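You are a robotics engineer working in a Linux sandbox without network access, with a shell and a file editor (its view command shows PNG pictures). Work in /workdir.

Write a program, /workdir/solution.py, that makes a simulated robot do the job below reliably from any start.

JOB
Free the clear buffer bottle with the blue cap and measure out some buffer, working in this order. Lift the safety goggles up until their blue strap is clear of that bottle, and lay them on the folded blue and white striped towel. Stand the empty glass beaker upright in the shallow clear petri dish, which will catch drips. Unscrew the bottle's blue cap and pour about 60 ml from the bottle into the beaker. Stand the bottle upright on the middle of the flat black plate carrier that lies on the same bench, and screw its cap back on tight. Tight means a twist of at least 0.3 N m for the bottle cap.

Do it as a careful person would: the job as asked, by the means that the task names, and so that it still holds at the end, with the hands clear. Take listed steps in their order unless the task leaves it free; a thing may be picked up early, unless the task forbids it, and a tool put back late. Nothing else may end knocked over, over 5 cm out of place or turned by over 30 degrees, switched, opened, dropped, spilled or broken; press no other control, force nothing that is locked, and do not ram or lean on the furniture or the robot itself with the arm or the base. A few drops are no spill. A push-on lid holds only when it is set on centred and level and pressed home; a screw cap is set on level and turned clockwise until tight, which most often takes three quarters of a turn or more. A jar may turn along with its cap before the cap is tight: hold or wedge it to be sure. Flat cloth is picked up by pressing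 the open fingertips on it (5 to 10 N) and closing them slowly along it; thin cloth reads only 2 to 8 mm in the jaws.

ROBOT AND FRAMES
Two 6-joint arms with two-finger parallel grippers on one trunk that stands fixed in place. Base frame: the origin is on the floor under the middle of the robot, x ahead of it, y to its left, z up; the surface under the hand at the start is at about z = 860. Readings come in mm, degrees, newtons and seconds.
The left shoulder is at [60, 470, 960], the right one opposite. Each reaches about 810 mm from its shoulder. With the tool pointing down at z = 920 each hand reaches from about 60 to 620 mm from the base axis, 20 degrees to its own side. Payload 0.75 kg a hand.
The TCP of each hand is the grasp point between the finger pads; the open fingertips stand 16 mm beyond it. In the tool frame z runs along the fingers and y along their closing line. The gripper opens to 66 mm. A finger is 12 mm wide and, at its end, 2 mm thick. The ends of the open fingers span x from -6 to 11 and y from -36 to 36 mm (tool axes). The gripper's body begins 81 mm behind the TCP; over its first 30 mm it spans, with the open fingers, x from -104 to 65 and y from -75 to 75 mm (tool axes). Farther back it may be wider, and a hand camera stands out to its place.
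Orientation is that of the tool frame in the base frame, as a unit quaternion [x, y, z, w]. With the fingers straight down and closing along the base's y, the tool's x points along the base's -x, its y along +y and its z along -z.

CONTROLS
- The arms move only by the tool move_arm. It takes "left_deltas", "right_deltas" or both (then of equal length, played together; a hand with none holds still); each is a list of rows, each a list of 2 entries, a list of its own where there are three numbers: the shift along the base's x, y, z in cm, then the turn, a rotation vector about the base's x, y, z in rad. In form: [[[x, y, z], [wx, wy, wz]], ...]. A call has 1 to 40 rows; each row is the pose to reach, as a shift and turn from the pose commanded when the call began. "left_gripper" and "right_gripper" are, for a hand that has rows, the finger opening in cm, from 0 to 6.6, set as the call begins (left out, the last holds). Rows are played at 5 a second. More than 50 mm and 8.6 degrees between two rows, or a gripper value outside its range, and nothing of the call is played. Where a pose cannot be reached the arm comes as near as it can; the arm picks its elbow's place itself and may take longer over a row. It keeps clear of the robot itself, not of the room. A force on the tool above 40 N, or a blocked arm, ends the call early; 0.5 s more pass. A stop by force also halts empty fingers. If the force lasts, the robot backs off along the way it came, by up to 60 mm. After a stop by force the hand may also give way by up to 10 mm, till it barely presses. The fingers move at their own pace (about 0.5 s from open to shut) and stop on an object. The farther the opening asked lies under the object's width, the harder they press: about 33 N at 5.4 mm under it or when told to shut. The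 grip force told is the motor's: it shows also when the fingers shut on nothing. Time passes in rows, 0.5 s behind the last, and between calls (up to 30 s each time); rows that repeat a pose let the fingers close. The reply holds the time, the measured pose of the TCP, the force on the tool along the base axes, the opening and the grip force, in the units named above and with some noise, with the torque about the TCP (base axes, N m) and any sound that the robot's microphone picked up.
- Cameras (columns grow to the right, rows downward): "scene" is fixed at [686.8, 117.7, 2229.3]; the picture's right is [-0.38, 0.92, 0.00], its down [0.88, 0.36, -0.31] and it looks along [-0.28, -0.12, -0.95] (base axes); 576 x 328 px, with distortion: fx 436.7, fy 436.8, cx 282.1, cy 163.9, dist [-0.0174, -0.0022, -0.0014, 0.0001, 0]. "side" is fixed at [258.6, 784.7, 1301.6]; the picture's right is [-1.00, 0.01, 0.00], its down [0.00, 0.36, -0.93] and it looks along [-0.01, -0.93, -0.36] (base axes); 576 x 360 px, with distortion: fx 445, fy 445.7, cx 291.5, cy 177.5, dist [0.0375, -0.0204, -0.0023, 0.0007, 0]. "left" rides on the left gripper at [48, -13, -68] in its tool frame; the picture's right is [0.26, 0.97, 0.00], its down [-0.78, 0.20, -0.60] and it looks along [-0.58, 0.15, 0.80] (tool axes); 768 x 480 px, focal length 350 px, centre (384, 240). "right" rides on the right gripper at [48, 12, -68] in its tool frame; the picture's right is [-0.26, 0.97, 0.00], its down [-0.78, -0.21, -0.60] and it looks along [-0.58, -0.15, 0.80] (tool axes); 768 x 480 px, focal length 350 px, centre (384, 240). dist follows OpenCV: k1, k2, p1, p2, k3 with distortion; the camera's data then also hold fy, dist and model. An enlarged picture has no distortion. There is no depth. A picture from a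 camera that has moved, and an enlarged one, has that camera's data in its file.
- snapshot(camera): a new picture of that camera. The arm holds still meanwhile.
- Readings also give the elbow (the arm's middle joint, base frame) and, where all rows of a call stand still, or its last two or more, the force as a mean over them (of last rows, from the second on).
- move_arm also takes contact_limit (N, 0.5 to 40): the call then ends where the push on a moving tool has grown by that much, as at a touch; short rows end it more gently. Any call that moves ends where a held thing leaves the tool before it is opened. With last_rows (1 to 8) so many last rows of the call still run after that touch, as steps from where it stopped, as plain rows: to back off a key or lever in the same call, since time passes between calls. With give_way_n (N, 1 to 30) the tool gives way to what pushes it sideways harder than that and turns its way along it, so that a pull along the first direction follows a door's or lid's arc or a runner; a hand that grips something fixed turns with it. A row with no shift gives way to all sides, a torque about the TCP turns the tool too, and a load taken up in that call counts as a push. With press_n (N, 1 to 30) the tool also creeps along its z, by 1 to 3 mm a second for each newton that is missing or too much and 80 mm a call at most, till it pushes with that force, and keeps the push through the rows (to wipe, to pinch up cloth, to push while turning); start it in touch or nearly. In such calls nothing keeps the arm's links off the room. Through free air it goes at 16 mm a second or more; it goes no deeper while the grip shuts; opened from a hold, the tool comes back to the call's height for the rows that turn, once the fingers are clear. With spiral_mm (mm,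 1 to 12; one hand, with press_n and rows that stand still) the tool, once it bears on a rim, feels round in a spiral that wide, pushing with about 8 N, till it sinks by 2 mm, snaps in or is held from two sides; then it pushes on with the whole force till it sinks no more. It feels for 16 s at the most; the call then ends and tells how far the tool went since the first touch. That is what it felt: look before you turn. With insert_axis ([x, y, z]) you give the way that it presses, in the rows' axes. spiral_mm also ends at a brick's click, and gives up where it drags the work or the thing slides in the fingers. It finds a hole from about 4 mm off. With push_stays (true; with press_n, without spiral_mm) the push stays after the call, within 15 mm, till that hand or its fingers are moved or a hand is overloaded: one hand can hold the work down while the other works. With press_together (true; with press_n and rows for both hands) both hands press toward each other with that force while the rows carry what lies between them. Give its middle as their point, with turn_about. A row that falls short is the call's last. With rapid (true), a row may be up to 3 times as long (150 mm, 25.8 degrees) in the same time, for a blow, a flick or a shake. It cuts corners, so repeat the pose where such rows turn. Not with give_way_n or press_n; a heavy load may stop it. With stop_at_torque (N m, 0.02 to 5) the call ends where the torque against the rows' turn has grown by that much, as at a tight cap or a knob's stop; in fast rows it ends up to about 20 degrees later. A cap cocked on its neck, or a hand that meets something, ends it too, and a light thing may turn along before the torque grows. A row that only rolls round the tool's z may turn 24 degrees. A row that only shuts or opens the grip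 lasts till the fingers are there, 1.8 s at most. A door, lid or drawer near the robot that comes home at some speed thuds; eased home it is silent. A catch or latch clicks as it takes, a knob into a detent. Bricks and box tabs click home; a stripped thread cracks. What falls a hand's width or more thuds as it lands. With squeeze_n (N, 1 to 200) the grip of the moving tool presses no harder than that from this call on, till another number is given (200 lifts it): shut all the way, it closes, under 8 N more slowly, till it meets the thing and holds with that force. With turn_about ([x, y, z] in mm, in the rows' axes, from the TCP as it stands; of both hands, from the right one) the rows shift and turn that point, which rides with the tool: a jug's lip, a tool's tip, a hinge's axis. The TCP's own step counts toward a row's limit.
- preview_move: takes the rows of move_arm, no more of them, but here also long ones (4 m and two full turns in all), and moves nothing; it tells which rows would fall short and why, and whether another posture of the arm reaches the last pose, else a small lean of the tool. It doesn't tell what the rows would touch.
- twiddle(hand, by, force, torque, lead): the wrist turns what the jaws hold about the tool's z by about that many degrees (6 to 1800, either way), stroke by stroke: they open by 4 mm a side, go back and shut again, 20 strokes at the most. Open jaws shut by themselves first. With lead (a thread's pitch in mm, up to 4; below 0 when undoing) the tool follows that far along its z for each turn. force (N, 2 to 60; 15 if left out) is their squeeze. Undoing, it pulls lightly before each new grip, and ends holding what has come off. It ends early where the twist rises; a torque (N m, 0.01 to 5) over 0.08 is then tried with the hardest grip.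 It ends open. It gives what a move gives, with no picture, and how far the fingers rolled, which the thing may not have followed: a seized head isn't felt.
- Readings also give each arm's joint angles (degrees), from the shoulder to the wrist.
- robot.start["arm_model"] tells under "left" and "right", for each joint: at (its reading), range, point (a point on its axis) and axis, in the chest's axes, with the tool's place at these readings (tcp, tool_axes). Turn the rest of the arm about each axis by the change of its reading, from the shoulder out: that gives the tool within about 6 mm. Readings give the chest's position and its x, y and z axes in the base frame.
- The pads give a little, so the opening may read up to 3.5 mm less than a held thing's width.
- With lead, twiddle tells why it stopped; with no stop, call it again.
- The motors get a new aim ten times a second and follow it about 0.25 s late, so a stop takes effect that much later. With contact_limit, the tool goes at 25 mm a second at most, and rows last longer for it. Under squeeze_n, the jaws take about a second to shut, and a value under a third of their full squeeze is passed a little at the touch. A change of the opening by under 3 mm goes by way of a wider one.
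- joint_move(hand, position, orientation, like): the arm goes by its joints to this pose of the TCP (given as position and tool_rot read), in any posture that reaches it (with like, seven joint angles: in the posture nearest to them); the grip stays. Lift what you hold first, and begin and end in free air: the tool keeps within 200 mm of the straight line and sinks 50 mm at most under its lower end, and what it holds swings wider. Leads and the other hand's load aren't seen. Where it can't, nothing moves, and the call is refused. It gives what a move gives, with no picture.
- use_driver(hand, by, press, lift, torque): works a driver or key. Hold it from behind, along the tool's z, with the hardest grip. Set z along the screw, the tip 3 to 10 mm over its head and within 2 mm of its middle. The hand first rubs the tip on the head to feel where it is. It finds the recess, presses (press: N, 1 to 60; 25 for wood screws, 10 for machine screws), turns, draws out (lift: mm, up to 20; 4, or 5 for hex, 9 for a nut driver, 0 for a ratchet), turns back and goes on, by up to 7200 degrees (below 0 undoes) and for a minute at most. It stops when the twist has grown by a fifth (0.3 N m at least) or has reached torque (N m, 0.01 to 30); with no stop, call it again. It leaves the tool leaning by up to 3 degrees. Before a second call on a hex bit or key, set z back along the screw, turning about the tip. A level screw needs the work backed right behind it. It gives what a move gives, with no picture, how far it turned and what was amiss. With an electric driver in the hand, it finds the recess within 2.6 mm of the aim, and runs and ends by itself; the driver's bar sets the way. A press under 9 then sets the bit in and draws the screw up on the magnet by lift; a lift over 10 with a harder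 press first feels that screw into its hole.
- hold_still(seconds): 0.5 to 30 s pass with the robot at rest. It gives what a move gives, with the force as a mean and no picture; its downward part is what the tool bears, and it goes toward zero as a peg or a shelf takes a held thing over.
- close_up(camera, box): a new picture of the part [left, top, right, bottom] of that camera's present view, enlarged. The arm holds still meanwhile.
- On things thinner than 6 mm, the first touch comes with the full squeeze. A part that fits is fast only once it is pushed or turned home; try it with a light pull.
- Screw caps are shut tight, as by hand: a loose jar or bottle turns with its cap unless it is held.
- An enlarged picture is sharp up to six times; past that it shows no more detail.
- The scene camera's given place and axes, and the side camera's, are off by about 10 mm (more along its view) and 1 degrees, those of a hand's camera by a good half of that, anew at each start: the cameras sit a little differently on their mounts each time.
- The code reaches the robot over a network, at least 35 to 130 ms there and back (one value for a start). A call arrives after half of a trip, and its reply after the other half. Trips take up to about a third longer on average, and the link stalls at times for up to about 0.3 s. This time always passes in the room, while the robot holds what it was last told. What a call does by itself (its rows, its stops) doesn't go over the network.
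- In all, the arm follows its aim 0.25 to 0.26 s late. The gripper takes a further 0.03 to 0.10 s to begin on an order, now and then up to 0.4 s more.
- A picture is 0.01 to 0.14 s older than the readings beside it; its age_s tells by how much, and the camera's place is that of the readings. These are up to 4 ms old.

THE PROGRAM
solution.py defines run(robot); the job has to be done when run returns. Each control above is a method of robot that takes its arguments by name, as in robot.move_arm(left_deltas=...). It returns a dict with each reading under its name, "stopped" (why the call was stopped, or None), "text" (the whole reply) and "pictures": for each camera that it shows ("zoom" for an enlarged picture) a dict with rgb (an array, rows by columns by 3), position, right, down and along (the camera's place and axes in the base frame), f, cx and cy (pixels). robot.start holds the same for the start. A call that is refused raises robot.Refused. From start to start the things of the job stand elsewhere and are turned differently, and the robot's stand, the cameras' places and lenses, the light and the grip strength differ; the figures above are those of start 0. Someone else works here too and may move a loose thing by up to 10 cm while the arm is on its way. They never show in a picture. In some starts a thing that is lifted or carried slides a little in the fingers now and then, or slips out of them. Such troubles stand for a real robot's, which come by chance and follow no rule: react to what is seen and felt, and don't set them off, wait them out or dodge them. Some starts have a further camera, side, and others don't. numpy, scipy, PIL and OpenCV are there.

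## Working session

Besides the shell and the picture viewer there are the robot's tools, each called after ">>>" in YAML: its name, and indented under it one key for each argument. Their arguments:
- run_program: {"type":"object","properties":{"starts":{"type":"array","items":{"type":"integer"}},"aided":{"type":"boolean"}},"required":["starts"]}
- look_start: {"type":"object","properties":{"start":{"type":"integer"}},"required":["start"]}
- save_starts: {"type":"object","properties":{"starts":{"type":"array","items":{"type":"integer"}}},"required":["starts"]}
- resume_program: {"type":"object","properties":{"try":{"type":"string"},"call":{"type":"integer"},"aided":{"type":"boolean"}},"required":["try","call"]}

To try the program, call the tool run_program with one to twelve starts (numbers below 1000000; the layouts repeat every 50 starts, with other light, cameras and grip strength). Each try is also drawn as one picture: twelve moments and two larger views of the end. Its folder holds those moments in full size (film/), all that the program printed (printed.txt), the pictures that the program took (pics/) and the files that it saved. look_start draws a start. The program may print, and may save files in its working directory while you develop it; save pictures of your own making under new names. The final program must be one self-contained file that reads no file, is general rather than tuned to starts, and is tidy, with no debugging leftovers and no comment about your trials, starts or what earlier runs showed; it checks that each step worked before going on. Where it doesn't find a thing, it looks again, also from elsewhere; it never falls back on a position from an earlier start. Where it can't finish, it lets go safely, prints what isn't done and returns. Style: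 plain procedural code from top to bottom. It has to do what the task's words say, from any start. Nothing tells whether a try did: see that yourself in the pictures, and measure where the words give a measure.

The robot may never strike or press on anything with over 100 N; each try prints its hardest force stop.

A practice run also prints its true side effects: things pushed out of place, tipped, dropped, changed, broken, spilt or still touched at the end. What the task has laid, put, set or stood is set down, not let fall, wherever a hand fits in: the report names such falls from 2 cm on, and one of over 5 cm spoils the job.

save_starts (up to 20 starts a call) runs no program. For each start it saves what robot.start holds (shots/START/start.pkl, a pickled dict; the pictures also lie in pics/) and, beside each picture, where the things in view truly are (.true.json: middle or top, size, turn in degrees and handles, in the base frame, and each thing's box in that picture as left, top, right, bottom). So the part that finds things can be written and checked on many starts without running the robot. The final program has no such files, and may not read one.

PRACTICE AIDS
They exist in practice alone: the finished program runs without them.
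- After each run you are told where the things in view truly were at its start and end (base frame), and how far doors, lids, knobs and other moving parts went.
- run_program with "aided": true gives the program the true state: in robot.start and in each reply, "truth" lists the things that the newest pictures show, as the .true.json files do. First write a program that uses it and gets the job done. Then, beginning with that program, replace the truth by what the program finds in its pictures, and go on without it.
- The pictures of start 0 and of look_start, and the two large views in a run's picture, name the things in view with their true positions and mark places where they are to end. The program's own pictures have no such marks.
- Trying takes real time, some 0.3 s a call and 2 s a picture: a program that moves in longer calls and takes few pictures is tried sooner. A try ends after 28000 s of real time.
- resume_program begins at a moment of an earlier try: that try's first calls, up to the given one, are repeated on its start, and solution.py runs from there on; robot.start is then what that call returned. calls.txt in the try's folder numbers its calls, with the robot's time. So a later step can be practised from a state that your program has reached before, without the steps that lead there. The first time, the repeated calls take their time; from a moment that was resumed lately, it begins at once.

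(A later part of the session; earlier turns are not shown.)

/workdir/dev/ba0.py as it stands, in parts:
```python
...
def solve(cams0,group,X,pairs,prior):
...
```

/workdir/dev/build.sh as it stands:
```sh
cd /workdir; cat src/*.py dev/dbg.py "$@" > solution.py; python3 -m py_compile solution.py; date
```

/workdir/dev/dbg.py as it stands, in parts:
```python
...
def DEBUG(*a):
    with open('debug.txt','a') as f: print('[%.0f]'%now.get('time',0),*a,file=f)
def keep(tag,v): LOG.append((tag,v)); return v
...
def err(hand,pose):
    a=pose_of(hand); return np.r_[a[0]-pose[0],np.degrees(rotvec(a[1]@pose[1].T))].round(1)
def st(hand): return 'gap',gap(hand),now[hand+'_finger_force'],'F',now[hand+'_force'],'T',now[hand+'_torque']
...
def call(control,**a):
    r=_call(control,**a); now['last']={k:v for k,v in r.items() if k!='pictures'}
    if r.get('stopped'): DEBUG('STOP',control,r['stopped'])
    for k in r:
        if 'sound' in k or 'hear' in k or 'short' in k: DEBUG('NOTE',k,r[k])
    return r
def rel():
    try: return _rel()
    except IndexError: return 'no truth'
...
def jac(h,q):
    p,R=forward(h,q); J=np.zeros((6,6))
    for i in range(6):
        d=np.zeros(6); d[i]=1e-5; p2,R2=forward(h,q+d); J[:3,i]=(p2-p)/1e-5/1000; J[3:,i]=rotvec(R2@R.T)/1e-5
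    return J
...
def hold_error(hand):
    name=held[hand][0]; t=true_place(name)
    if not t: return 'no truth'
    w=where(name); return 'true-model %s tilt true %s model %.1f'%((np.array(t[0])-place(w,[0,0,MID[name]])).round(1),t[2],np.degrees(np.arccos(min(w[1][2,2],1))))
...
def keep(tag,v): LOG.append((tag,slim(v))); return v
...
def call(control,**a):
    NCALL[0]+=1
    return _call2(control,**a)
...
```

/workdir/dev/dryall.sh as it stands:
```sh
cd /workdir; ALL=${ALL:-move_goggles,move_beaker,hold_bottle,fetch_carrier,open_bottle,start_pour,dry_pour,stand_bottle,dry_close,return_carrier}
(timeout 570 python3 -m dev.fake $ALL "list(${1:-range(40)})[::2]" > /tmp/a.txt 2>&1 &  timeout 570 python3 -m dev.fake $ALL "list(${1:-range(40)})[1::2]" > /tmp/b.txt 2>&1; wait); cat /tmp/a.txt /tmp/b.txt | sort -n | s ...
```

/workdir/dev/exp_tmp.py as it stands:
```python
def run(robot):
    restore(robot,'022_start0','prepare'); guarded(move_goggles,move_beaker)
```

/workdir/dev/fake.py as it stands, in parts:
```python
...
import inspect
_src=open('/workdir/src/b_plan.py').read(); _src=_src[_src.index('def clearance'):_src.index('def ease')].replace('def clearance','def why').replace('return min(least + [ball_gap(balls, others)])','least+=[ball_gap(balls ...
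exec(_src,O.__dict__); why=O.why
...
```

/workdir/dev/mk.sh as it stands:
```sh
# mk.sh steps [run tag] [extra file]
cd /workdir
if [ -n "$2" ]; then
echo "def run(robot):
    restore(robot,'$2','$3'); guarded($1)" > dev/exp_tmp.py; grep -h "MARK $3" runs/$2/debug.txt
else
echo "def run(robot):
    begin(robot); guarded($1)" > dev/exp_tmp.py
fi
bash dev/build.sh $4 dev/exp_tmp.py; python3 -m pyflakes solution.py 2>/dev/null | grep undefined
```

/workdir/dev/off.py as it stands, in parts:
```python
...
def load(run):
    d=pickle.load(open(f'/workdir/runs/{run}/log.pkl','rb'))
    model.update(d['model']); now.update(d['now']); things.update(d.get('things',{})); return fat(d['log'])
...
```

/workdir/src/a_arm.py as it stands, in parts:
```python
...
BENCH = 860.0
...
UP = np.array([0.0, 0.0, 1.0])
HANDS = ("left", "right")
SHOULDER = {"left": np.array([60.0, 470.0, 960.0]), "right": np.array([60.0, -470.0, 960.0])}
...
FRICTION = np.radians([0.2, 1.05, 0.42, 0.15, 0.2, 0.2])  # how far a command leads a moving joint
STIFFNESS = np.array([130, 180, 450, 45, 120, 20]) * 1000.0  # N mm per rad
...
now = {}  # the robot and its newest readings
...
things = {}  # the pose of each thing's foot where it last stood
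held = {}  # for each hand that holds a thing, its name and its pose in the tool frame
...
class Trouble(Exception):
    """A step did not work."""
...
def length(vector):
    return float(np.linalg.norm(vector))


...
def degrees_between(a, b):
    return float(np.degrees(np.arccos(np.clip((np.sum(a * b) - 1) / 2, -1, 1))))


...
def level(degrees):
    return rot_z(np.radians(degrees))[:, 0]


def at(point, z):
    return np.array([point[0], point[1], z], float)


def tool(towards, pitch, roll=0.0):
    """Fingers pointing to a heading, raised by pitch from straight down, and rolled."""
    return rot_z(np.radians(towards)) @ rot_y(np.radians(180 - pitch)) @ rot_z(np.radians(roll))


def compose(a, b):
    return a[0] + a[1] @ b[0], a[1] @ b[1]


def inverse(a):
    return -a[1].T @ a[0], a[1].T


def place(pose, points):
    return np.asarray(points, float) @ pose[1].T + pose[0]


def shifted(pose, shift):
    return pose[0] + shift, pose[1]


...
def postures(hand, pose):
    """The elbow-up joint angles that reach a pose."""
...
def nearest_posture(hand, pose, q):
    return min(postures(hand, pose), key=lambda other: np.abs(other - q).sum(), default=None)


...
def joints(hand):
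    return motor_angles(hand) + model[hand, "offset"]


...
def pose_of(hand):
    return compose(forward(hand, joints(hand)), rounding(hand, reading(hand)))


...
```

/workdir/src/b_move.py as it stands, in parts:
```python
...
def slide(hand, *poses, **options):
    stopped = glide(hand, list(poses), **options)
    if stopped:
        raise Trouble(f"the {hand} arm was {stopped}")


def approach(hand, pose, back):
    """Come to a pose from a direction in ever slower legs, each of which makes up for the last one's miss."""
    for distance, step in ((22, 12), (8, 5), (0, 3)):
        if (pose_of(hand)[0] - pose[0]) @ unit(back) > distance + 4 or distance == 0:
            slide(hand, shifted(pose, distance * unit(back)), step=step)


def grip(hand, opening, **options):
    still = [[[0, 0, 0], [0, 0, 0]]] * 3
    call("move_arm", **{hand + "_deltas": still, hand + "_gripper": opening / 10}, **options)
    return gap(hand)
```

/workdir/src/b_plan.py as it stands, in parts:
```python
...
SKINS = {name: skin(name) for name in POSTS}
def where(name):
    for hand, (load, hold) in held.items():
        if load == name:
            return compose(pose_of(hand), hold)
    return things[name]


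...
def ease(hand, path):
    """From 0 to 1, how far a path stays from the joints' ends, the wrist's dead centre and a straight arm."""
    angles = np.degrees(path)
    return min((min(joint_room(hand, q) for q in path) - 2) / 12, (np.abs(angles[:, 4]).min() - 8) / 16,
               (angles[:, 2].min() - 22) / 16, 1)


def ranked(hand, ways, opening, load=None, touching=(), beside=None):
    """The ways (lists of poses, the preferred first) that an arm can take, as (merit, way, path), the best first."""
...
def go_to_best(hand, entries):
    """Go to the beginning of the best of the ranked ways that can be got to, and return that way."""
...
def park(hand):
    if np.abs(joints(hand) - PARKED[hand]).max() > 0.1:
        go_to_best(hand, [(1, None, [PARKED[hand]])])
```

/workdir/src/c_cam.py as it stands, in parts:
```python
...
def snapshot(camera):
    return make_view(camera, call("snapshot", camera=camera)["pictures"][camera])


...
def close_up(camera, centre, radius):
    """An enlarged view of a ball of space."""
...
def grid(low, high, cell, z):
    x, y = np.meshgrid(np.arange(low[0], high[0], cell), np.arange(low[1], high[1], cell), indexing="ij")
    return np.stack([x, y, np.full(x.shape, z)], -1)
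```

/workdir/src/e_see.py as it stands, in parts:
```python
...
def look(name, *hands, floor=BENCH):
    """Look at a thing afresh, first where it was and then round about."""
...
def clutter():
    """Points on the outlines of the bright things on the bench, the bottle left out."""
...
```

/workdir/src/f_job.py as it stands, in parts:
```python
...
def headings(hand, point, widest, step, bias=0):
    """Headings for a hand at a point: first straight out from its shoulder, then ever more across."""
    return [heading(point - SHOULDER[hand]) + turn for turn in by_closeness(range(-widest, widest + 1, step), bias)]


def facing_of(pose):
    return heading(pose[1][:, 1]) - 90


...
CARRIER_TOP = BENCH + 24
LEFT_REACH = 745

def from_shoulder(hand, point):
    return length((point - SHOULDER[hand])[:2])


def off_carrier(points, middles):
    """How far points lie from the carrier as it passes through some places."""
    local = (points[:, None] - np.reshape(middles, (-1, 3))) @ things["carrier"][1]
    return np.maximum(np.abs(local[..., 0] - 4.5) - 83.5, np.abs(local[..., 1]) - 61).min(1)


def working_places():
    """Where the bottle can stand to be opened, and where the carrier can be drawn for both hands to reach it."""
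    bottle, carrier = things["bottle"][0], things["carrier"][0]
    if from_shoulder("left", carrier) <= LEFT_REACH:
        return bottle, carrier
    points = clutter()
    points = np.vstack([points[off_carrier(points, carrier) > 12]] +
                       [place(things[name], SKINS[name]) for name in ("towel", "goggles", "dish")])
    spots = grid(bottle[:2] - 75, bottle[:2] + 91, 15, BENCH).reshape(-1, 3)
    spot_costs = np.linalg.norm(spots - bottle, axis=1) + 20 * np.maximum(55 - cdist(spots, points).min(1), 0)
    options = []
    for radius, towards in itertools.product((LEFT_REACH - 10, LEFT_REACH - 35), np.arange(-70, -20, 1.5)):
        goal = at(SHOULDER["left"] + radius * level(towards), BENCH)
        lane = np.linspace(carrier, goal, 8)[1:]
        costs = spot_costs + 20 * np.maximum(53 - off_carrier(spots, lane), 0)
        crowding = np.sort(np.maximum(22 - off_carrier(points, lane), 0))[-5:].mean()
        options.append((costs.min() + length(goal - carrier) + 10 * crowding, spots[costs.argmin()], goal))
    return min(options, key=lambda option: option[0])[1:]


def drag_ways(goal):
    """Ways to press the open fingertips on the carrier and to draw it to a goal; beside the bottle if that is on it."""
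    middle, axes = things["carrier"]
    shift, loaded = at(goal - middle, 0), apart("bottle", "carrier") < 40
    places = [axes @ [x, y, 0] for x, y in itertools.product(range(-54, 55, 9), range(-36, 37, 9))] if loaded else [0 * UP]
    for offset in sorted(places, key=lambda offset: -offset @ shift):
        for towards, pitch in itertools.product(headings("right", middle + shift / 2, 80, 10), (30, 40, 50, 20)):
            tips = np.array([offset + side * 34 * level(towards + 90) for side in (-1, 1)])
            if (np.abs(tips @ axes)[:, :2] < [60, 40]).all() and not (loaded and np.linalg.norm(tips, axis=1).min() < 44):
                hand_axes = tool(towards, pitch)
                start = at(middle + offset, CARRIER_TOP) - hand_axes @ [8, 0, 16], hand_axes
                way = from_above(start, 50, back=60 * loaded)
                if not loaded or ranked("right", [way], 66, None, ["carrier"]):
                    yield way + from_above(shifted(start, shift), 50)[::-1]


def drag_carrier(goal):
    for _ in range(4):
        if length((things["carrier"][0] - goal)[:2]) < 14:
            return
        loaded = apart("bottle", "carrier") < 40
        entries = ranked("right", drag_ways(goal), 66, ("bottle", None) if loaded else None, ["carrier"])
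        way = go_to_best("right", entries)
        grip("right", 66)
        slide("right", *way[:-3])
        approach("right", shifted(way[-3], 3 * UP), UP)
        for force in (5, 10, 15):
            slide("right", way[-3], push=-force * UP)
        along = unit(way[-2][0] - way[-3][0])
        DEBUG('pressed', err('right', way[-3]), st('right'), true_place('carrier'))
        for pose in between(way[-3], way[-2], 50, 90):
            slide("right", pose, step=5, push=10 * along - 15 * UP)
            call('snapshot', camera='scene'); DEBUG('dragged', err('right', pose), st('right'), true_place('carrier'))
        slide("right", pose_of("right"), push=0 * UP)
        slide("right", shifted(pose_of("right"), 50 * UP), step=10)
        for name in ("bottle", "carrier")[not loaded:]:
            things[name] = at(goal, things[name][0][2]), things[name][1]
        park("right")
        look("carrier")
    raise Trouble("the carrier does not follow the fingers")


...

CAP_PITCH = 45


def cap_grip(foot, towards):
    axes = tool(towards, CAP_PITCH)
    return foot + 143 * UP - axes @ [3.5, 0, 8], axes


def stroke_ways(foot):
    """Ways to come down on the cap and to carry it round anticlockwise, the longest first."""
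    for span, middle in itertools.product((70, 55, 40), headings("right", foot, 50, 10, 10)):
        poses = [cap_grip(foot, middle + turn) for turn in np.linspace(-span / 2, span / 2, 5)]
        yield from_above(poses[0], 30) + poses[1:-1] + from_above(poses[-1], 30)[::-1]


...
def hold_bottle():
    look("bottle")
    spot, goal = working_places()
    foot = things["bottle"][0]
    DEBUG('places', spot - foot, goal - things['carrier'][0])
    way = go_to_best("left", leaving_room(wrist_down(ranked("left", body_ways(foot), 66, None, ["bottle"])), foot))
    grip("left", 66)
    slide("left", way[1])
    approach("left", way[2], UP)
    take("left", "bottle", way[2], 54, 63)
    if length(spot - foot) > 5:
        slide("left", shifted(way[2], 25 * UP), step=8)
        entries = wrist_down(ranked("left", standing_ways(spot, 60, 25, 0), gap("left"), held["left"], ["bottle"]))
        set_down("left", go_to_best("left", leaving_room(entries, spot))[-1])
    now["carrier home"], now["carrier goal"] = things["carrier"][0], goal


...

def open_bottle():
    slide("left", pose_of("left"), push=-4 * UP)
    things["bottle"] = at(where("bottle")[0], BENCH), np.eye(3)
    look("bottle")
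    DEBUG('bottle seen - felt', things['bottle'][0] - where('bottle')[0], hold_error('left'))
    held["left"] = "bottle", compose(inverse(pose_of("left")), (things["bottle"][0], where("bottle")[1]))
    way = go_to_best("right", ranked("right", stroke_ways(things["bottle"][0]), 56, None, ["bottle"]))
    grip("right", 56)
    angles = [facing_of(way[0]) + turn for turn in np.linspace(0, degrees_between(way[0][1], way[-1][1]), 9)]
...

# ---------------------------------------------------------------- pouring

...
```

```bash
cd /workdir && python3 - <<'E'
import re
p='src/f_job.py'; s=open(p).read()
a=s.index('def working_places'); b=s.index('def drag_ways')
s=s[:a]+'''def strain(points):
    """How far places lie beyond where both hands work together with ease."""
    beyond = [np.linalg.norm((points - SHOULDER[hand])[..., :2], axis=-1) - EASY_REACH[hand] for hand in HANDS]
    by_beaker = 150 - np.linalg.norm((points - things["dish"][0])[..., :2], axis=-1)
    return np.maximum(np.max(beyond + [by_beaker], 0), 0)


def working_places():
    """Where the bottle can stand to be opened, and where the carrier can be drawn for both hands to reach it."""
    bottle, carrier = things["bottle"][0], things["carrier"][0]
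    points = clutter()
    points = np.vstack([points[off_carrier(points, carrier) > 12]] +
                       [place(things[name], SKINS[name]) for name in ("towel", "goggles", "dish")])
    spots = grid(bottle[:2] - 90, bottle[:2] + 91, 15, BENCH).reshape(-1, 3)
    spot_costs = (np.linalg.norm(spots - bottle, axis=1) + 4 * strain(spots)
                  + 20 * np.maximum(55 - cdist(spots, points).min(1), 0))
    goals = grid(carrier[:2] - [240, 120], carrier[:2] + [24, 240], 12, BENCH).reshape(-1, 3)
    goals = goals[strain(goals) == 0] if strain(carrier) > 10 else [carrier]
    options = []
    for goal in goals:
        lane = np.linspace(carrier, goal, 8)[1:]
        costs = spot_costs + 20 * np.maximum(53 - off_carrier(spots, lane), 0)
        crowding = np.sort(np.maximum(22 - off_carrier(points, lane), 0))[-5:].mean()
        options.append((costs.min() + length(goal - carrier) + 10 * crowding, spots[costs.argmin()], goal))
    return min(options, key=lambda option: option[0])[1:]


'''+s[b:]
s=s.replace('LEFT_REACH = 745','EASY_REACH = {"left": 736, "right": 645}').replace('CAP_PITCH = 45','CAP_PITCH = 55')
open(p,'w').write(s)
E
bash dev/dryall.sh "[1,3,4,6,9,13,20,28,35,36,38,22]"
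```

```text
1 10s 248s spot [-15   0] goal [-72 -12]|hold .81 r18/2|hold .75|drag .99|open .54 r13/1|star .49 e.9|stan .60 e.8 r19/1|dry_ .49 e.9 r13/1|drag .91
3 12s 248s spot [-15 -30] goal [-24  24]|hold .89 r16/2|hold .75|drag 1.00|open .46 r10/3|star .49|stan .52 r19/2|dry_ .65 r12/1|drag .66
4 12s 236s spot [-30 -15] goal [-72 156]|hold .81 r18/1|hold .68|drag .76|open .41 e.9 r9/1|star .52|stan .55 r19/2|dry_ .64 r13/1|drag .02
6 10s 225s  goal [-36   0]|hold .61 r18/2|drag .99|open .48 r12/1|star .53|stan .56 r19/1|dry_ .66 r13/1|drag .91
9 13s 242s  goal [  0 168]|hold .67 r18/1|drag .95|open .54 e.8 r11/3|star .49|stan .42 e.8 r19/3|dry_ .05 r7/1|drag .98
13 11s 228s  goal [-84  96]|hold .69 r18/3|drag .98|open .45 e.6 r7/1|star .49|stan .49 e.8 r19/1|dry_ .76 r13/1|drag .30 e.5
20 10s 232s  goal [-84  36]|hold .63 r17/3|drag 1.00|open .31 e.9 r6/1|star .51 r19/1|stan .46 e.8 r19/1|dry_ .66 r13/1|drag 1.00
22 11s 241s spot [-45  30] goal [-120  180]|hold .70 r18/3|hold .77|drag .85|open .76 r13/1|star .52|stan .56 e.8 r19/1|dry_ .90 r13/1|drag .82
28 12s 239s spot [ 0 45] goal [-144  156]|hold .60 r18/3|hold .57|drag .96|open .40 e.9 r9/1|star .50|stan .47 e.8 r19/1|dry_ .75 r12/1|drag .25
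35 10s 261s spot [-60  30] goal [-120  168]|hold .58 r18/3|hold .66|drag .91|open .64 r13/1|star .49|stan .41 e.8 r18/1|dry_ .30 r13/1|drag .93
36 12s 246s spot [-15 -30] goal [-48  84]|hold .89 r18/2|hold .75|drag .98|open .46 r10/1|star .49|stan .53 r19/2|dry_ .65 r12/1|drag .45
38 4s 81s spot [-15   0] goal [0 0]|hold .46 r18/3|hold .50|TROUBLE no way (0 entries)
```

```bash
cd /workdir && cat >> dev/dbg.py <<'E'
def fixup(): now.setdefault("back edge", max(foot[0] for foot, _ in things.values()) + 100)
E
bash dev/mk.sh fixup,move_goggles,move_beaker,hold_bottle,fetch_carrier,open_bottle 022_start7 prepare; ls runs | tail -5
```

```text
[59] MARK prepare call 57
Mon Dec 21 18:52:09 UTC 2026
022_start3
022_start35
022_start38
022_start7
023_start0
```

>>> resume_program:
  try: "022_start7"
  call: 57
  aided: true

```text
start 7: the program ran to its end; ended at 289 s after 130 calls; force stops 1, the hardest at 40 N; side effects: bench carrier was pushed out of place; buffer is still touched; buffer/cap is still touched; picture: runs/024_start7/film.png
truly, at the start (base frame, mm): safety goggles middle [365.0, 50.0, 897.0], turned -90.0 degrees; blotting towel top [273.0, -268.0, 876.0], turned 20.0 degrees; lab beaker middle [303.0, 319.0, 907.0], turned -168.0 degrees; petri dish top [457.0, 217.0, 864.0], turned -170.0 degrees; buffer bottle middle [375.0, 50.0, 934.0], turned -90.0 degrees; bench carrier top [512.0, -244.0, 884.0], turned 153.0 degrees; bottle cap middle [375.0, 50.0, 1003.0], turned -90.0 degrees; blotting towel middle [273.0, -268.0, 868.0], turned 20.0 degrees; petri dish middle [457.0, 217.0, 867.0], turned -170.0 degrees; plate carrier middle [510.0, -248.0, 875.0], turned 153.0 degrees; plate lid middle [570.0, 170.0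, 872.0], turned -6.0 degrees; microplate middle [570.0, 170.0, 867.0], turned -6.0 degrees; plate nest middle [570.0, 360.0, 872.0], turned -90.0 degrees
truly, at the end (base frame, mm): safety goggles middle [270.0, -272.0, 914.0], turned -72.0 degrees; blotting towel top [273.0, -268.0, 876.0], turned 20.0 degrees; lab beaker middle [461.0, 218.0, 911.0], turned -167.0 degrees; petri dish top [457.0, 217.0, 864.0], turned -170.0 degrees; buffer bottle middle [373.0, 52.0, 935.0], turned -90.0 degrees; bench carrier top [484.0, -113.0, 884.0], turned 156.0 degrees; bottle cap middle [373.0, 53.0, 1007.0], turned 150.0 degrees; plate carrier middle [482.0, -118.0, 875.0], turned 156.0 degrees; petri dish middle [457.0, 217.0, 867.0], turned -170.0 degrees; plate lid middle [570.0, 170.0, 872.0], turned -6.0 degrees; microplate middle [570.0, 170.0, 867.0], turned -6.0 degrees; blotting towel middle [273.0, -268.0, 868.0], turned 20.0 degrees; plate nest middle [570.0, 360.0, 872.0], turned -90.0 degrees; bench plate reader tray middle [775.0, -127.0, 924.0], slid to 0.0 (shut 0.0, open 190.0); bench plate reader read key middle [671.0, -284.0, 945.0], slid to -0.0 (shut 0.0, open 3.0); bench plate reader open key middle [671.0, -278.0, 1042.0], slid to -0.0 (shut 0.0, open 3.0)
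truly, parts that move: barcode scan key slides from 0 (shut) to 3 (open) mm: -0 at the start, -0 to -0 on the way, -0 at the end; dispenser wash key slides from 0 (shut) to 3 (open) mm: -0 at the start, -0 to -0 on the way, -0 at the end; bench plate reader open key slides from 0 (shut) to 3 (open) mm: -0 at the start, -0 to -0 on the way, -0 at the end; bench plate reader read key slides from 0 (shut) to 3 (open) mm: -0 at the start, -0 to -0 on the way, -0 at the end; bench plate reader tray slides from 0 (shut) to 190 (open) mm: 0 at the start, 0 to 0 on the way, 0 at the end; dispenser fill key slides from 0 (shut) to 3 (open) mm: -0 at the start, -0 to -0 on the way, -0 at the end; incubator door turns from 0 (shut) to 115 (open) degrees: 0 at the start, 0 to 0 on the way, 0 at the end; incubator heat key slides from 0 (shut) to 3 (open) mm: -0 at the start, -0 to -0 on the way, -0 at the end
```

```bash
cd /workdir && cut -c1-260 runs/024_start7/debug.txt
```

```text
[59] cpu 0.0
[59] MARK fixup call 57
[59] locate towel 0.92 [ 278.09 -266.14  860.  ] -70.34617614746094 ['scene'] true None
[59] locate bottle 0.92 [376.64  48.7  860.  ] 0.0 ['scene'] true ([375.0, 50.0, 934.0], -90.0, 0)
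[82] locate goggles 0.82 [366.49  49.   860.  ] -1.0 ['right', 'scene'] true ([365.0, 50.0, 897.0], -90.0, 1)
[92] take goggles 6.0 [-0.8  1.9 -0.6  0.8  0.1 -0.7] true-model [5.5 1.2 8. ] tilt true 10 model 0.0
[97] lifted true-model [-7.6 -2.6 -3.7] tilt true 2 model 1.6
[110] over [ 0.4  0.2  3.7  0.4 -0.1 -0.5] true-model [-6.  -4.5 -2. ] tilt true 3 model 0.4
[112] down [-0.  -0.   1.   0.6  0.2 -0.7] true-model [-5.8 -4.5 -1.7] tilt true 3 model 0.6
[121] locate goggles 0.84 [ 271.01 -273.07  876.  ] 19.0 ['scene'] true ([270.0, -272.0, 914.0], -72.0, 0)
[121] locate towel 0.78 [ 291.26 -270.29  860.  ] -70.27772521972656 ['scene'] true None
[121] locate towel 0.65 [ 291.12 -270.22  860.  ] -70.01689147949219 ['scene'] true None
[121] cpu 3.7
[121] MARK move_goggles call 83
[128] locate beaker 0.09 [306.08 312.67 860.  ] 0.0 ['left', 'scene'] true ([372.0, 298.0, 907.0], -169.0, 0)
[128] locate beaker 0.67 [371.2  297.15 860.  ] 0.0 ['left', 'scene'] true ([372.0, 298.0, 907.0], -169.0, 0)
[133] locate beaker 0.71 [372.41 296.91 860.  ] 0.0 ['left', 'scene'] true ([372.0, 298.0, 907.0], -169.0, 0)
[140] take beaker 2.2 [-0.5  0.9 -1.1  0.1  0.1  0. ] true-model [2.3 1.6 0.5] tilt true 0 model 0.0
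[142] lifted true-model [ 2.4  1.5 -0.6] tilt true 0 model 0.3
[144] locate dish 0.9 [458.54 215.5  860.  ] 0.0 ['left', 'scene'] true ([457.0, 217.0, 867.0], -170.0, 0)
[150] over [-0.1  0.5  3.3 -0.1 -0.  -0.2] true-model [2.6 1.  0.1] tilt true 0 model 0.2
[151] down [-0.1  1.5 -0.1  0.2 -0.1  0.3] true-model [ 2.4  1.  -0.2] tilt true 0 model 0.2
[163] locate beaker 0.84 [459.45 218.15 864.  ] 0.0 ['scene'] true ([461.0, 218.0, 911.0], -167.0, 0)
[163] placed 2.8003644983988027 [('lab beaker', [461.0, 218.0, 911.0], -167.0, 0, [864.0, 959.0])]
[163] cpu 3.7
[163] MARK move_beaker call 113
[163] locate bottle 0.93 [376.44  48.67 860.  ] 0.0 ['scene'] true ([375.0, 50.0, 934.0], -90.0, 0)
[163] places [0. 0. 0.] [-24. 120.   0.]
[178] take bottle 59.6 [-1.3  0.6 -0.6 -0.3  0.4  0.2] true-model [-2.9  0.7 -0. ] tilt true 0 model 0.0
[178] cpu 1.5
[178] MARK hold_bottle call 124
[194] pressed [ 0.3  0.3  0.8  0.1 -0.2 -0. ] ('gap', 66.1, 0.0, 'F', [-2.6, 0.6, 20.9], 'T', [-0.5, -0.04, -0.15]) ([513.0, -243.0, 884.0], 153.0, None)
[197] dragged [-4.1  9.9  0.8  0.3 -0.4  1.1] ('gap', 66.1, 0.1, 'F', [-12.9, -16.8, 18.7], 'T', [0.07, -0.34, 0.13]) ([502.0, -195.0, 884.0], 155.0, None)
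[199] dragged [-5.7 10.   0.7  0.4 -0.5  1.9] ('gap', 66.1, 0.1, 'F', [-8.4, -15.0, 19.1], 'T', [-0.17, -0.15, 0.19]) ([493.0, -155.0, 884.0], 155.0, None)
[202] dragged [-6.9 11.2  1.   0.2 -0.2  1.7] ('gap', 66.1, 0.4, 'F', [-11.5, -18.3, 18.4], 'T', [0.09, -0.19, 0.27]) ([483.0, -114.0, 884.0], 156.0, None)
[213] locate carrier 0.9 [ 485.25 -114.49  860.  ] 246.0 ['scene'] true ([484.0, -113.0, 884.0], 156.0, None)
[213] locate carrier 0.82 [ 485.24 -114.25  860.  ] 246.0 ['scene'] true ([484.0, -113.0, 884.0], 156.0, None)
[213] cpu 5.7
[213] MARK fetch_carrier call 146
[218] locate bottle 0.91 [375.95  49.76 860.  ] 0.0 ['scene'] true ([373.0, 49.0, 934.0], -90.0, 0)
[218] bottle seen - felt [-0.07  1.55  0.32] true-model [-2.9  0.4  0.3] tilt true 0 model 0.4
[231] at cap [-0.8 -0.6 -1.3 -0.3  0.1 -0.1]
[236] stroke 40.000000000000014 [-2.3 -1.  -1.3  0.1  0.   0.1] ('gap', 40.4, 32.5, 'F', [-23.2, -17.7, -6.7], 'T', [-0.04, -0.21, -0.34]) ('gap', 59.6, 33.3, 'F', [1.0, -4.3, 3.2], 'T', [-0.15, -0.05, 0.06]) cap-b [ 0.  0. 70.] 40 tilt 0 0 b [373.0, 50.0, 934
[241] at cap [-0.  -0.7 -1.4 -0.   0.1  0. ]
[246] stroke 80.00000000000003 [-1.1  0.5 -1.3 -0.5 -0.1  0.2] ('gap', 39.4, 33.5, 'F', [-25.6, -22.1, -4.3], 'T', [0.37, 0.04, -0.27]) ('gap', 59.6, 32.9, 'F', [0.7, -2.4, 6.3], 'T', [0.25, 0.25, -0.07]) cap-b [ 0.  0. 71.] 81 tilt 0 0 b [373.0, 52.0, 934.0] 
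[252] at cap [ 0.7 -1.4  0.3  0.1  0.2 -0.2]
[257] stroke 120.00000000000004 [-0.6 -0.3  0.4 -0.  -0.  -0.4] ('gap', 40.4, 33.1, 'F', [-24.2, -19.3, -5.8], 'T', [-0.12, -0.03, -0.32]) ('gap', 59.6, 33.2, 'F', [0.4, 0.0, 6.5], 'T', [0.1, 0.18, 0.12]) cap-b [ 0.  0. 71.] 120 tilt 0 0 b [374.0, 53.0, 934.0]
[262] at cap [ 0.3 -1.3  0.3  0.1  0.1 -0.2]
[267] stroke 160.00000000000006 [-2.1 -1.1  0.7 -0.7 -0.2 -0.3] ('gap', 40.0, 33.2, 'F', [-25.7, -21.3, -1.7], 'T', [0.03, -0.03, -0.34]) ('gap', 59.6, 32.9, 'F', [0.9, -0.6, 5.7], 'T', [-0.02, 0.07, 0.09]) cap-b [ 0.  0. 71.] 160 tilt 0 0 b [374.0, 53.0, 934.
[272] at cap [ 1.3 -1.2  0.6 -0.1 -0.1 -0.1]
[277] stroke 200.00000000000006 [-1.  -1.1  0.8  0.2  0.2  0.1] ('gap', 40.4, 33.0, 'F', [-24.3, -23.6, -1.5], 'T', [0.01, -0.1, -0.37]) ('gap', 59.6, 32.9, 'F', [-0.5, -0.2, 5.5], 'T', [0.12, 0.18, -0.12]) cap-b [ 0.  0. 72.] 200 tilt 0 0 b [374.0, 52.0, 934.
[282] at cap [ 0.2 -1.3  0.6 -0.3 -0.1 -0.2]
[288] stroke 240.00000000000006 [-0.8 -1.4  1.3 -0.  -0.1  0.3] ('gap', 40.2, 33.0, 'F', [-25.6, -22.5, -7.0], 'T', [0.32, -0.02, -0.28]) ('gap', 59.6, 32.8, 'F', [-1.1, 0.7, 5.7], 'T', [0.04, 0.05, -0.05]) cap-b [ 0.  0. 72.] 240 tilt 0 0 b [374.0, 52.0, 934.
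[289] STOP move_arm stopped in row 4 (right hand): the force on the tool passed its limit at 40 N (the readings are from after the stop); the commanded pose is now the measured one
[289] Traceback (most recent call last):
  File "solution.py", line 1421, in guarded
    t=_time.process_time(); s(); DEBUG('cpu',round(_time.process_time()-t,1)); mark(s.__name__)
                            ~^^
  File "solution.py", line 1255, in open_bottle
    slide("right", shifted(poses[-1], 8 * UP), step=3, push=3 * UP)
    ~~~~~^^^^^^^^^^^^^^^^^^^^^^^^^^^^^^^^^^^^^^^^^^^^^^^^^^^^^^^^^^
  File "solution.py", line 281, in slide
    raise Trouble(f"the {hand} arm was {stopped}")
<run_path>.Trouble: the right arm was stopped in row 4 (right hand): the force on the tool passed its limit at 40 N (the readings are from after the stop); the commanded pose is now the measured one
```

```bash
cd /workdir && tail -5 runs/024_start7/calls.txt | cut -c1-300; cat > dev/ph.py <<'E'
from dev.off import *
load('024_start7')
q=joints('right'); print(np.degrees(q), np.degrees(joints('left')), facing_of(pose_of('right')), facing_of(pose_of('left')))
tau=FRICTION*STIFFNESS/1000; print(tau)
J=jac('right',q); foot=things['bottle'][0]; a=facing_of(pose_of('right'))
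q0=nearest_posture('right',cap_grip(foot,a-5),q); q1=nearest_posture('right',cap_grip(foot,a),q); print(np.degrees(q1-q0))
W=np.linalg.inv(J.T); print((W*tau)[:3]); print(-W@(tau*np.sign(q1-q0)))
for m,way,path in ranked("right", stroke_ways(foot), 56, None, ["bottle"])[:12]:
    print(round(m,2),round(facing_of(way[0])),round(facing_of(way[-1])),round(ease('right',path),2),np.degrees(path[1])[[2,4]],np.degrees(path[-2])[[2,4]])
E
timeout 100 python3 -m dev.ph
```

```text
183 282.3 s move_arm
184 283.7 s move_arm
185 287.7 s move_arm
186 287.8 s snapshot
187 289.4 s move_arm
[ 43.5   42.58  49.06  53.9   77.58 -82.7 ] [-53.27  22.52 122.48  -0.71 -45.38   0.18] -240.867448743627 -52.69009194628919
[0.45 3.3  3.3  0.12 0.42 0.07]
[-0.45  3.84 -6.91 -0.28  6.2  -0.62]
[[ -0.57  12.77 -23.27  -0.05   1.21   0.13]
 [  0.6   12.12 -22.14  -0.08   0.3    0.23]
 [ -0.    -0.51 -10.06  -0.07   0.79   0.18]]
[-37.74 -33.81 -10.23   5.63  -3.68  -8.39]
0.66 79 -241 1 [83.91 31.68] [49.13 77.81]
0.66 79 -241 1 [ 83.91 -31.68] [ 49.13 -77.81]
0.53 69 -251 0.78 [86.91 22.62] [62.22 65.53]
0.53 69 -251 0.78 [ 86.91 -22.62] [ 62.22 -65.53]
0.43 61 -244 0.52 [87.85 18.81] [52.87 74.65]
0.42 51 -254 0.5 [87.35 20.79] [64.88 62.57]
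0.37 49 89 0.5 [86.91 22.43] [78.9  42.47]
0.36 71 -234 0.45 [86.35 24.6 ] [34.26 88.2 ]
0.36 71 -234 0.45 [ 86.35 -24.6 ] [ 34.26 -88.2 ]
0.35 59 -261 0.5 [87.91 18.5 ] [71.78 53.83]
0.28 41 -264 0.53 [84.85 28.94] [73.77 50.96]
0.16 39 79 0.5 [83.91 31.43] [83.91 31.68]
```

```bash
cd /workdir && cat > dev/ph.py <<'E'
from dev.off import *
load('024_start7')
q=joints('right'); foot=things['bottle'][0]
q=nearest_posture('right',cap_grip(foot,119),q)
J=jac('right',q)
for F in ([-25.6,-22.5,-7,0.32,-0.02,-0.28],[-24.3,-23.6,-1.5,0.01,-0.1,-0.37],[-25.7,-21.3,-1.7,0.03,-0.03,-0.34]): print(J.T@F)
def phantom(hand,path):
    tau=np.array([.45,2.5,2.2,.1,.3,.07]); out=[]
    for a,b in zip(path,path[1:]):
        s=np.clip((b-a)/np.abs(b-a).max()*20,-1,1)
        out.append(length(np.linalg.solve(jac(hand,b).T,tau*s)[:3]))
    return np.array(out)
for pitch in (40,48,55,62,70):
    CAP=pitch; import dev.off as O; O.CAP_PITCH=pitch
    for R in (520,600,660):
        foot=at(SHOULDER['right']+R*level(55),BENCH); row=[]
        for d in range(-50,61,10):
            qs=[min(postures('right',cap_grip(foot,55+d+e)),key=lambda q:-q[4],default=None) for e in(0,2)]
            row.append('   --   ' if any(q is None for q in qs) else '%2d/%2d/%2d'%(np.degrees(qs[0][2]),np.degrees(qs[0][4]),phantom('right',qs)[0]))
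        print(pitch,R,' '.join(row))
E
timeout 100 python3 -m dev.ph
```

```text
[ 5.78  2.12  6.62 -1.07  6.46  0.02]
[ 4.65 -0.93  4.88 -0.66  6.28  0.14]
[ 6.14 -0.76  4.91 -0.34  6.32  0.16]
40 520 82/63/20 88/55/19 92/47/18 95/40/18 97/35/16 98/33/ 2 97/35/17 95/40/18 92/47/18 88/55/19 82/64/20 76/72/22
40 600 54/71/30 62/62/26 68/53/24 72/47/23 75/42/22 76/40/ 3 75/42/22 72/47/23 68/53/25 62/62/28 54/71/33 42/82/48
40 660    --    24/76/76 39/64/45 47/56/37 51/51/34 52/50/ 9 51/52/35 47/56/39 39/64/51 24/76/247    --       --   
48 520 87/61/19 94/51/18 99/41/17 102/31/16 104/24/13 105/20/ 2 104/24/16 102/32/17 99/41/17 94/51/18 87/61/19 80/71/21
48 600 61/66/26 70/55/23 76/45/21 81/36/20 84/29/18 85/27/ 3 84/29/20 81/36/20 76/45/22 70/55/24 61/66/28 50/77/37
48 660 21/78/77 43/63/39 53/52/31 60/43/27 63/37/26 65/34/ 5 63/37/27 60/43/28 53/52/33 43/63/46    --       --   
55 520 91/60/18 98/49/17 104/38/16 108/26/16 110/15/12 111/ 9/ 3 110/16/16 108/27/16 104/38/17 98/49/17 91/60/18 83/71/20
55 600 67/63/24 76/51/21 83/40/19 87/29/18 90/19/16 91/15/ 2 90/19/18 87/29/19 83/40/20 76/51/22 67/63/25 55/75/32
55 660 37/70/45 52/56/31 62/44/26 68/34/23 72/25/22 73/22/ 3 72/25/23 68/34/24 62/44/27 52/56/34 37/70/63    --   
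62 520 95/61/17 102/50/16 108/38/16 112/26/16 115/13/16 116/-2/ 8 115/13/16 112/26/16 108/38/16 102/50/17 95/61/18 86/72/19
62 600 71/62/22 81/50/20 88/38/19 93/25/18 96/13/16 97/ 3/ 6 96/13/17 93/26/18 88/38/19 81/50/21 71/62/24 59/74/30
62 660 45/66/36 59/52/27 69/40/23 75/27/21 79/16/18 80/ 9/ 2 79/16/20 75/27/21 69/40/24 59/52/29 45/66/44    --   
70 520 98/63/17 106/53/16 112/42/16 117/31/15 120/20/13 121/-16/ 1 120/21/15 117/31/16 112/42/16 106/53/16 98/64/17 89/74/19
70 600 76/62/21 85/51/19 93/39/18 98/27/17 101/16/15 102/-10/ 2 101/16/17 98/27/18 93/39/18 85/51/20 76/63/22 63/74/28
70 660 52/64/31 65/51/25 74/38/22 81/25/21 85/13/21 86/-3/ 5 85/13/20 81/26/21 74/38/23 65/51/27 52/64/36 28/78/569
```

```bash
cd /workdir && python3 - <<'E'
p='src/f_job.py'; s=open(p).read()
s=s.replace('push=10 * along - 15 * UP','push=4 * along - 15 * UP')
s=s.replace('''CAP_PITCH = 55


def cap_grip(foot, towards):
    axes = tool(towards, CAP_PITCH)
''','''def cap_grip(foot, towards):
    axes = tool(towards, now["cap pitch"])
''')
s=s.replace('itertools.product((70, 55, 40), headings("right", foot, 50, 10, 10))','itertools.product((60, 48, 36), headings("right", foot, 48, 6, 12))')
s=s.replace('''    foot = things["bottle"][0]
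    DEBUG('places\'''','''    foot = things["bottle"][0]
    now["cap pitch"] = np.interp(max(from_shoulder("right", point) for point in (spot, goal)), (580, 645), (48, 57))
    DEBUG('places\'''')
a=s.index('def open_bottle'); b=s.index('# ---------------------------------------------------------------- pouring')
s=s[:a]+'''def neck_foot():
    """Where an upright bottle would stand whose neck is where the held one's is."""
    return place(where("bottle"), 143 * UP) - 143 * UP


def stroke(angles, risen, rise):
    """The right hand's poses on the cap at some headings, as it goes along the thread."""
    return [shifted(cap_grip(neck_foot(), angle), (risen + rise * k / (len(angles) - 1)) * UP)
            for k, angle in enumerate(angles)]


def grip_cap(poses):
    approach("right", poses[0], UP)
    if not 36 < grip("right", 0) < 46:
        raise Trouble("the right hand has no good hold of the cap")


def open_bottle():
    slide("left", pose_of("left"), push=-4 * UP)
    things["bottle"] = at(where("bottle")[0], BENCH), np.eye(3)
    look("bottle")
    DEBUG('bottle seen - felt', things['bottle'][0] - where('bottle')[0], hold_error('left'))
    held["left"] = "bottle", compose(inverse(pose_of("left")), (things["bottle"][0], where("bottle")[1]))
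    way = go_to_best("right", ranked("right", stroke_ways(neck_foot()), 56, None, ["bottle"]))
    grip("right", 56)
    span = degrees_between(way[0][1], way[-1][1])
    angles = facing_of(way[0]) + np.linspace(0, span, 9)
    for undone in np.arange(0, 720, span):
        poses = stroke(angles, min(undone, 300) * LEAD, span * LEAD)
        if undone:
            slide("right", *poses[-2::-1], turn=8)
        grip_cap(poses)
        slide("right", *poses[1:], turn=4.5, push=1.5 * UP)
        call('snapshot', camera='scene'); DEBUG('stroke', undone + span, err('right', poses[-1]), st('right'), rel())
        if undone + span > 250:
            on_neck = pose_of("right")
            in_hand = compose(inverse(on_neck), (neck_foot() + 138.5 * UP, np.eye(3)))
            slide("right", shifted(on_neck, 9 * UP), step=3, push=0 * UP)
            DEBUG('pull', pose_of("right")[0] - on_neck[0], st('right'))
            if pose_of("right")[0][2] - on_neck[0][2] > 5.5:
                break
            slide("right", on_neck, push=0 * UP)
        grip("right", 54)
    else:
        raise Trouble("the cap does not come off")
    slide("right", way[-1], step=8)
    held["right"] = "cap", in_hand
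    keep('cap', close_up('scene', where('cap')[0], 60)); keep('cap', snapshot('right')); DEBUG('cap', hold_error('right'), in_hand)
    park("right")
    keep('neck', close_up('scene', neck_foot() + 148 * UP, 60)); keep('cap', snapshot('right'))


'''+s[b:]
s=s.replace('''def cap_grip''','''LEAD = 4 / 360  # of the cap's thread, in mm a degree


def cap_grip''')
open(p,'w').write(s)
p='src/b_plan.py'; s=open(p).read()
s=s.replace('''(np.abs(angles[:, 4]).min() - 8) / 16,
               (angles[:, 2].min() - 22) / 16, 1)''','''(np.abs(angles[:, 4]).min() - 8) / 12,
               (angles[:, 2].min() - 34) / 28, 1)''')
open(p,'w').write(s)
E
cat >> dev/dbg.py <<'E'
def fixup(): now.setdefault("back edge", max(foot[0] for foot, _ in things.values()) + 100); now.setdefault("cap pitch", 52)
E
bash dev/mk.sh fixup,open_bottle,start_pour 024_start7 fetch_carrier
```

```text
[213] MARK fetch_carrier call 146
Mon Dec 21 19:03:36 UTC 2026
```

>>> resume_program:
  try: "024_start7"
  call: 146
  aided: true

```text
start 7: the program ran to its end; ended at 329 s after 66 calls; force stops 0; side effects: bench carrier was pushed out of place; buffer is still touched; buffer/cap is still touched; buffer does not stay where it was left; picture: runs/025_start7/film.png
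truly, at the start (base frame, mm): safety goggles middle [365.0, 50.0, 897.0], turned -90.0 degrees; blotting towel top [273.0, -268.0, 876.0], turned 20.0 degrees; lab beaker middle [303.0, 319.0, 907.0], turned -168.0 degrees; petri dish top [457.0, 217.0, 864.0], turned -170.0 degrees; buffer bottle middle [375.0, 50.0, 934.0], turned -90.0 degrees; bench carrier top [512.0, -244.0, 884.0], turned 153.0 degrees; bottle cap middle [375.0, 50.0, 1003.0], turned -90.0 degrees; blotting towel middle [273.0, -268.0, 868.0], turned 20.0 degrees; petri dish middle [457.0, 217.0, 867.0], turned -170.0 degrees; plate carrier middle [510.0, -248.0, 875.0], turned 153.0 degrees; plate lid middle [570.0, 170.0, 872.0], turned -6.0 degrees; microplate middle [570.0, 170.0, 867.0], turned -6.0 degrees; plate nest middle [570.0, 360.0, 872.0], turned -90.0 degrees
truly, at the end (base frame, mm): safety goggles middle [273.0, -257.0, 913.0], turned -75.0 degrees; blotting towel top [272.0, -267.0, 876.0], turned 20.0 degrees; lab beaker middle [461.0, 218.0, 911.0], turned -167.0 degrees; petri dish top [457.0, 217.0, 864.0], turned -170.0 degrees; buffer bottle middle [518.0, 322.0, 977.0], turned -72.0 degrees; bench carrier top [484.0, -115.0, 884.0], turned 156.0 degrees; bottle cap middle [141.0, -640.0, 1162.0], turned 33.0 degrees; plate nest middle [570.0, 360.0, 872.0], turned -90.0 degrees; petri dish middle [457.0, 217.0, 867.0], turned -170.0 degrees; plate lid middle [570.0, 170.0, 872.0], turned -6.0 degrees; microplate middle [570.0, 170.0, 867.0], turned -6.0 degrees; microplate middle [580.0, 520.0, 867.0], turned -95.0 degrees; microplate middle [590.0, 650.0, 867.0], turned -86.0 degrees; plate carrier middle [482.0, -119.0, 875.0], turned 156.0 degrees
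truly, parts that move: bench plate reader open key slides from 0 (shut) to 3 (open) mm: -0 at the start, -0 to -0 on the way, -0 at the end; bench plate reader read key slides from 0 (shut) to 3 (open) mm: -0 at the start, -0 to -0 on the way, -0 at the end; bench plate reader tray slides from 0 (shut) to 190 (open) mm: 0 at the start, 0 to 0 on the way, 0 at the end; incubator door turns from 0 (shut) to 115 (open) degrees: 0 at the start, 0 to 0 on the way, 0 at the end
```

```bash
cd /workdir && cut -c1-220 runs/025_start7/debug.txt
```

```text
[213] cpu 0.0
[213] MARK fixup call 146
[215] locate bottle 0.91 [375.22  49.64 860.  ] 0.0 ['scene'] true ([372.0, 49.0, 934.0], -90.0, 0)
[215] bottle seen - felt [-0.18  0.41 -0.29] true-model [-3.  -0.1 -0.3] tilt true 0 model 0.3
[233] stroke 35.99999999999997 [-0.3 -0.4  0.1  0.   0.2 -0.1] ('gap', 39.8, 32.6, 'F', [-19.1, -16.8, -4.4], 'T', [0.16, -0.1, -0.41]) cap-b [ 0.  0. 70.] 36 tilt 0 0 b [373.0, 51.0, 934.0] -90
[243] stroke 71.99999999999994 [-1.7 -1.2  0.4 -0.3 -0.  -0.5] ('gap', 40.0, 32.4, 'F', [-19.1, -16.2, -0.7], 'T', [-0.09, -0.14, -0.33]) cap-b [ 0.  0. 70.] 72 tilt 0 0 b [372.0, 50.0, 934.0] -90
[252] stroke 107.99999999999991 [ 0.  -0.7  2.7  0.1  0.1 -0.7] ('gap', 40.5, 33.5, 'F', [-18.1, -18.0, -2.7], 'T', [0.06, -0.13, -0.34]) cap-b [ 0.  0. 71.] 107 tilt 0 0 b [372.0, 51.0, 934.0] -90
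[262] stroke 143.9999999999999 [-0.3 -1.   0.2 -0.1 -0.1 -0.6] ('gap', 39.7, 32.6, 'F', [-20.2, -17.7, -1.1], 'T', [-0.02, -0.2, -0.3]) cap-b [ 0.  0. 71.] 143 tilt 0 0 b [373.0, 51.0, 934.0] -90
[272] stroke 179.99999999999986 [-1.5 -1.2 -0.2 -0.4 -0.2 -0.2] ('gap', 40.1, 32.8, 'F', [-19.0, -16.6, -2.6], 'T', [0.16, -0.2, -0.34]) cap-b [ 0.  0. 72.] 180 tilt 0 0 b [372.0, 50.0, 934.0] -91
[281] stroke 215.99999999999983 [ 0.  -0.8  1.9  0.3  0.   0. ] ('gap', 40.2, 33.1, 'F', [-20.5, -18.0, -8.2], 'T', [0.26, -0.07, -0.3]) cap-b [ 0.  0. 72.] 216 tilt 0 0 b [372.0, 51.0, 934.0] -91
[291] stroke 251.9999999999998 [-0.5 -0.7  0.4  0.1  0.  -0. ] ('gap', 40.0, 33.0, 'F', [-20.0, -18.3, -3.0], 'T', [0.12, -0.06, -0.34]) cap-b [ 0.  0. 72.] 252 tilt 0 0 b [373.0, 51.0, 934.0] -91
[293] pull [-0.38 -0.65 -0.02] ('gap', 40.0, 32.7, 'F', [-6.6, -5.5, -10.3], 'T', [0.62, -0.07, -0.32])
[303] stroke 287.9999999999998 [ 0.1 -1.9  6.1  0.1 -0.3 -0.2] ('gap', 40.8, 32.8, 'F', [-18.0, -17.1, -5.1], 'T', [0.01, -0.21, -0.29]) cap-b [ 1. -1. 78.] 289 tilt 0 0 b [372.0, 51.0, 934.0] -91
[305] pull [-0.21 -1.07  6.06] ('gap', 40.8, 32.5, 'F', [-1.1, -0.5, -10.0], 'T', [0.24, -0.1, -0.26])
[306] cap true-model [-1.8 -0.4  6.5] tilt true 1 model 0.5 (array([13.19, -0.03, 17.95]), array([[ 0.18, -0.59, -0.79],
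       [-0.96, -0.29, -0.01],
       [-0.22,  0.76, -0.62]]))
[318] cpu 1.1
[318] MARK open_bottle call 208
[329] pour (-32.23119564732913, -1) true-model [-5.5  2.  -0.6] tilt true 3 model 0.2
[329] cpu 0.9
[329] MARK start_pour call 212
```

```bash
cd /workdir && cat > dev/v9.py <<'E'
from dev.off import *
L=load(sys.argv[1]); ims=[bgr(v) for t,v in L if t in sys.argv[2].split(',')]
ims=[ims[i] for i in eval(sys.argv[3])] if len(sys.argv)>3 else ims
w=int(sys.argv[4]) if len(sys.argv)>4 else 560; cols=1680//w if len(ims)>4 else 2
ims=[cv2.resize(i,(w,int(w*.6)),interpolation=cv2.INTER_AREA) for i in ims]; ims+=[0*ims[0]]*(-len(ims)%cols)
cv2.imwrite('/tmp/m.png',np.vstack([np.hstack(ims[k:k+cols]) for k in range(0,len(ims),cols)]))
E
python3 -m dev.v9 025_start7 cap,neck
```

```text
(no output)
```

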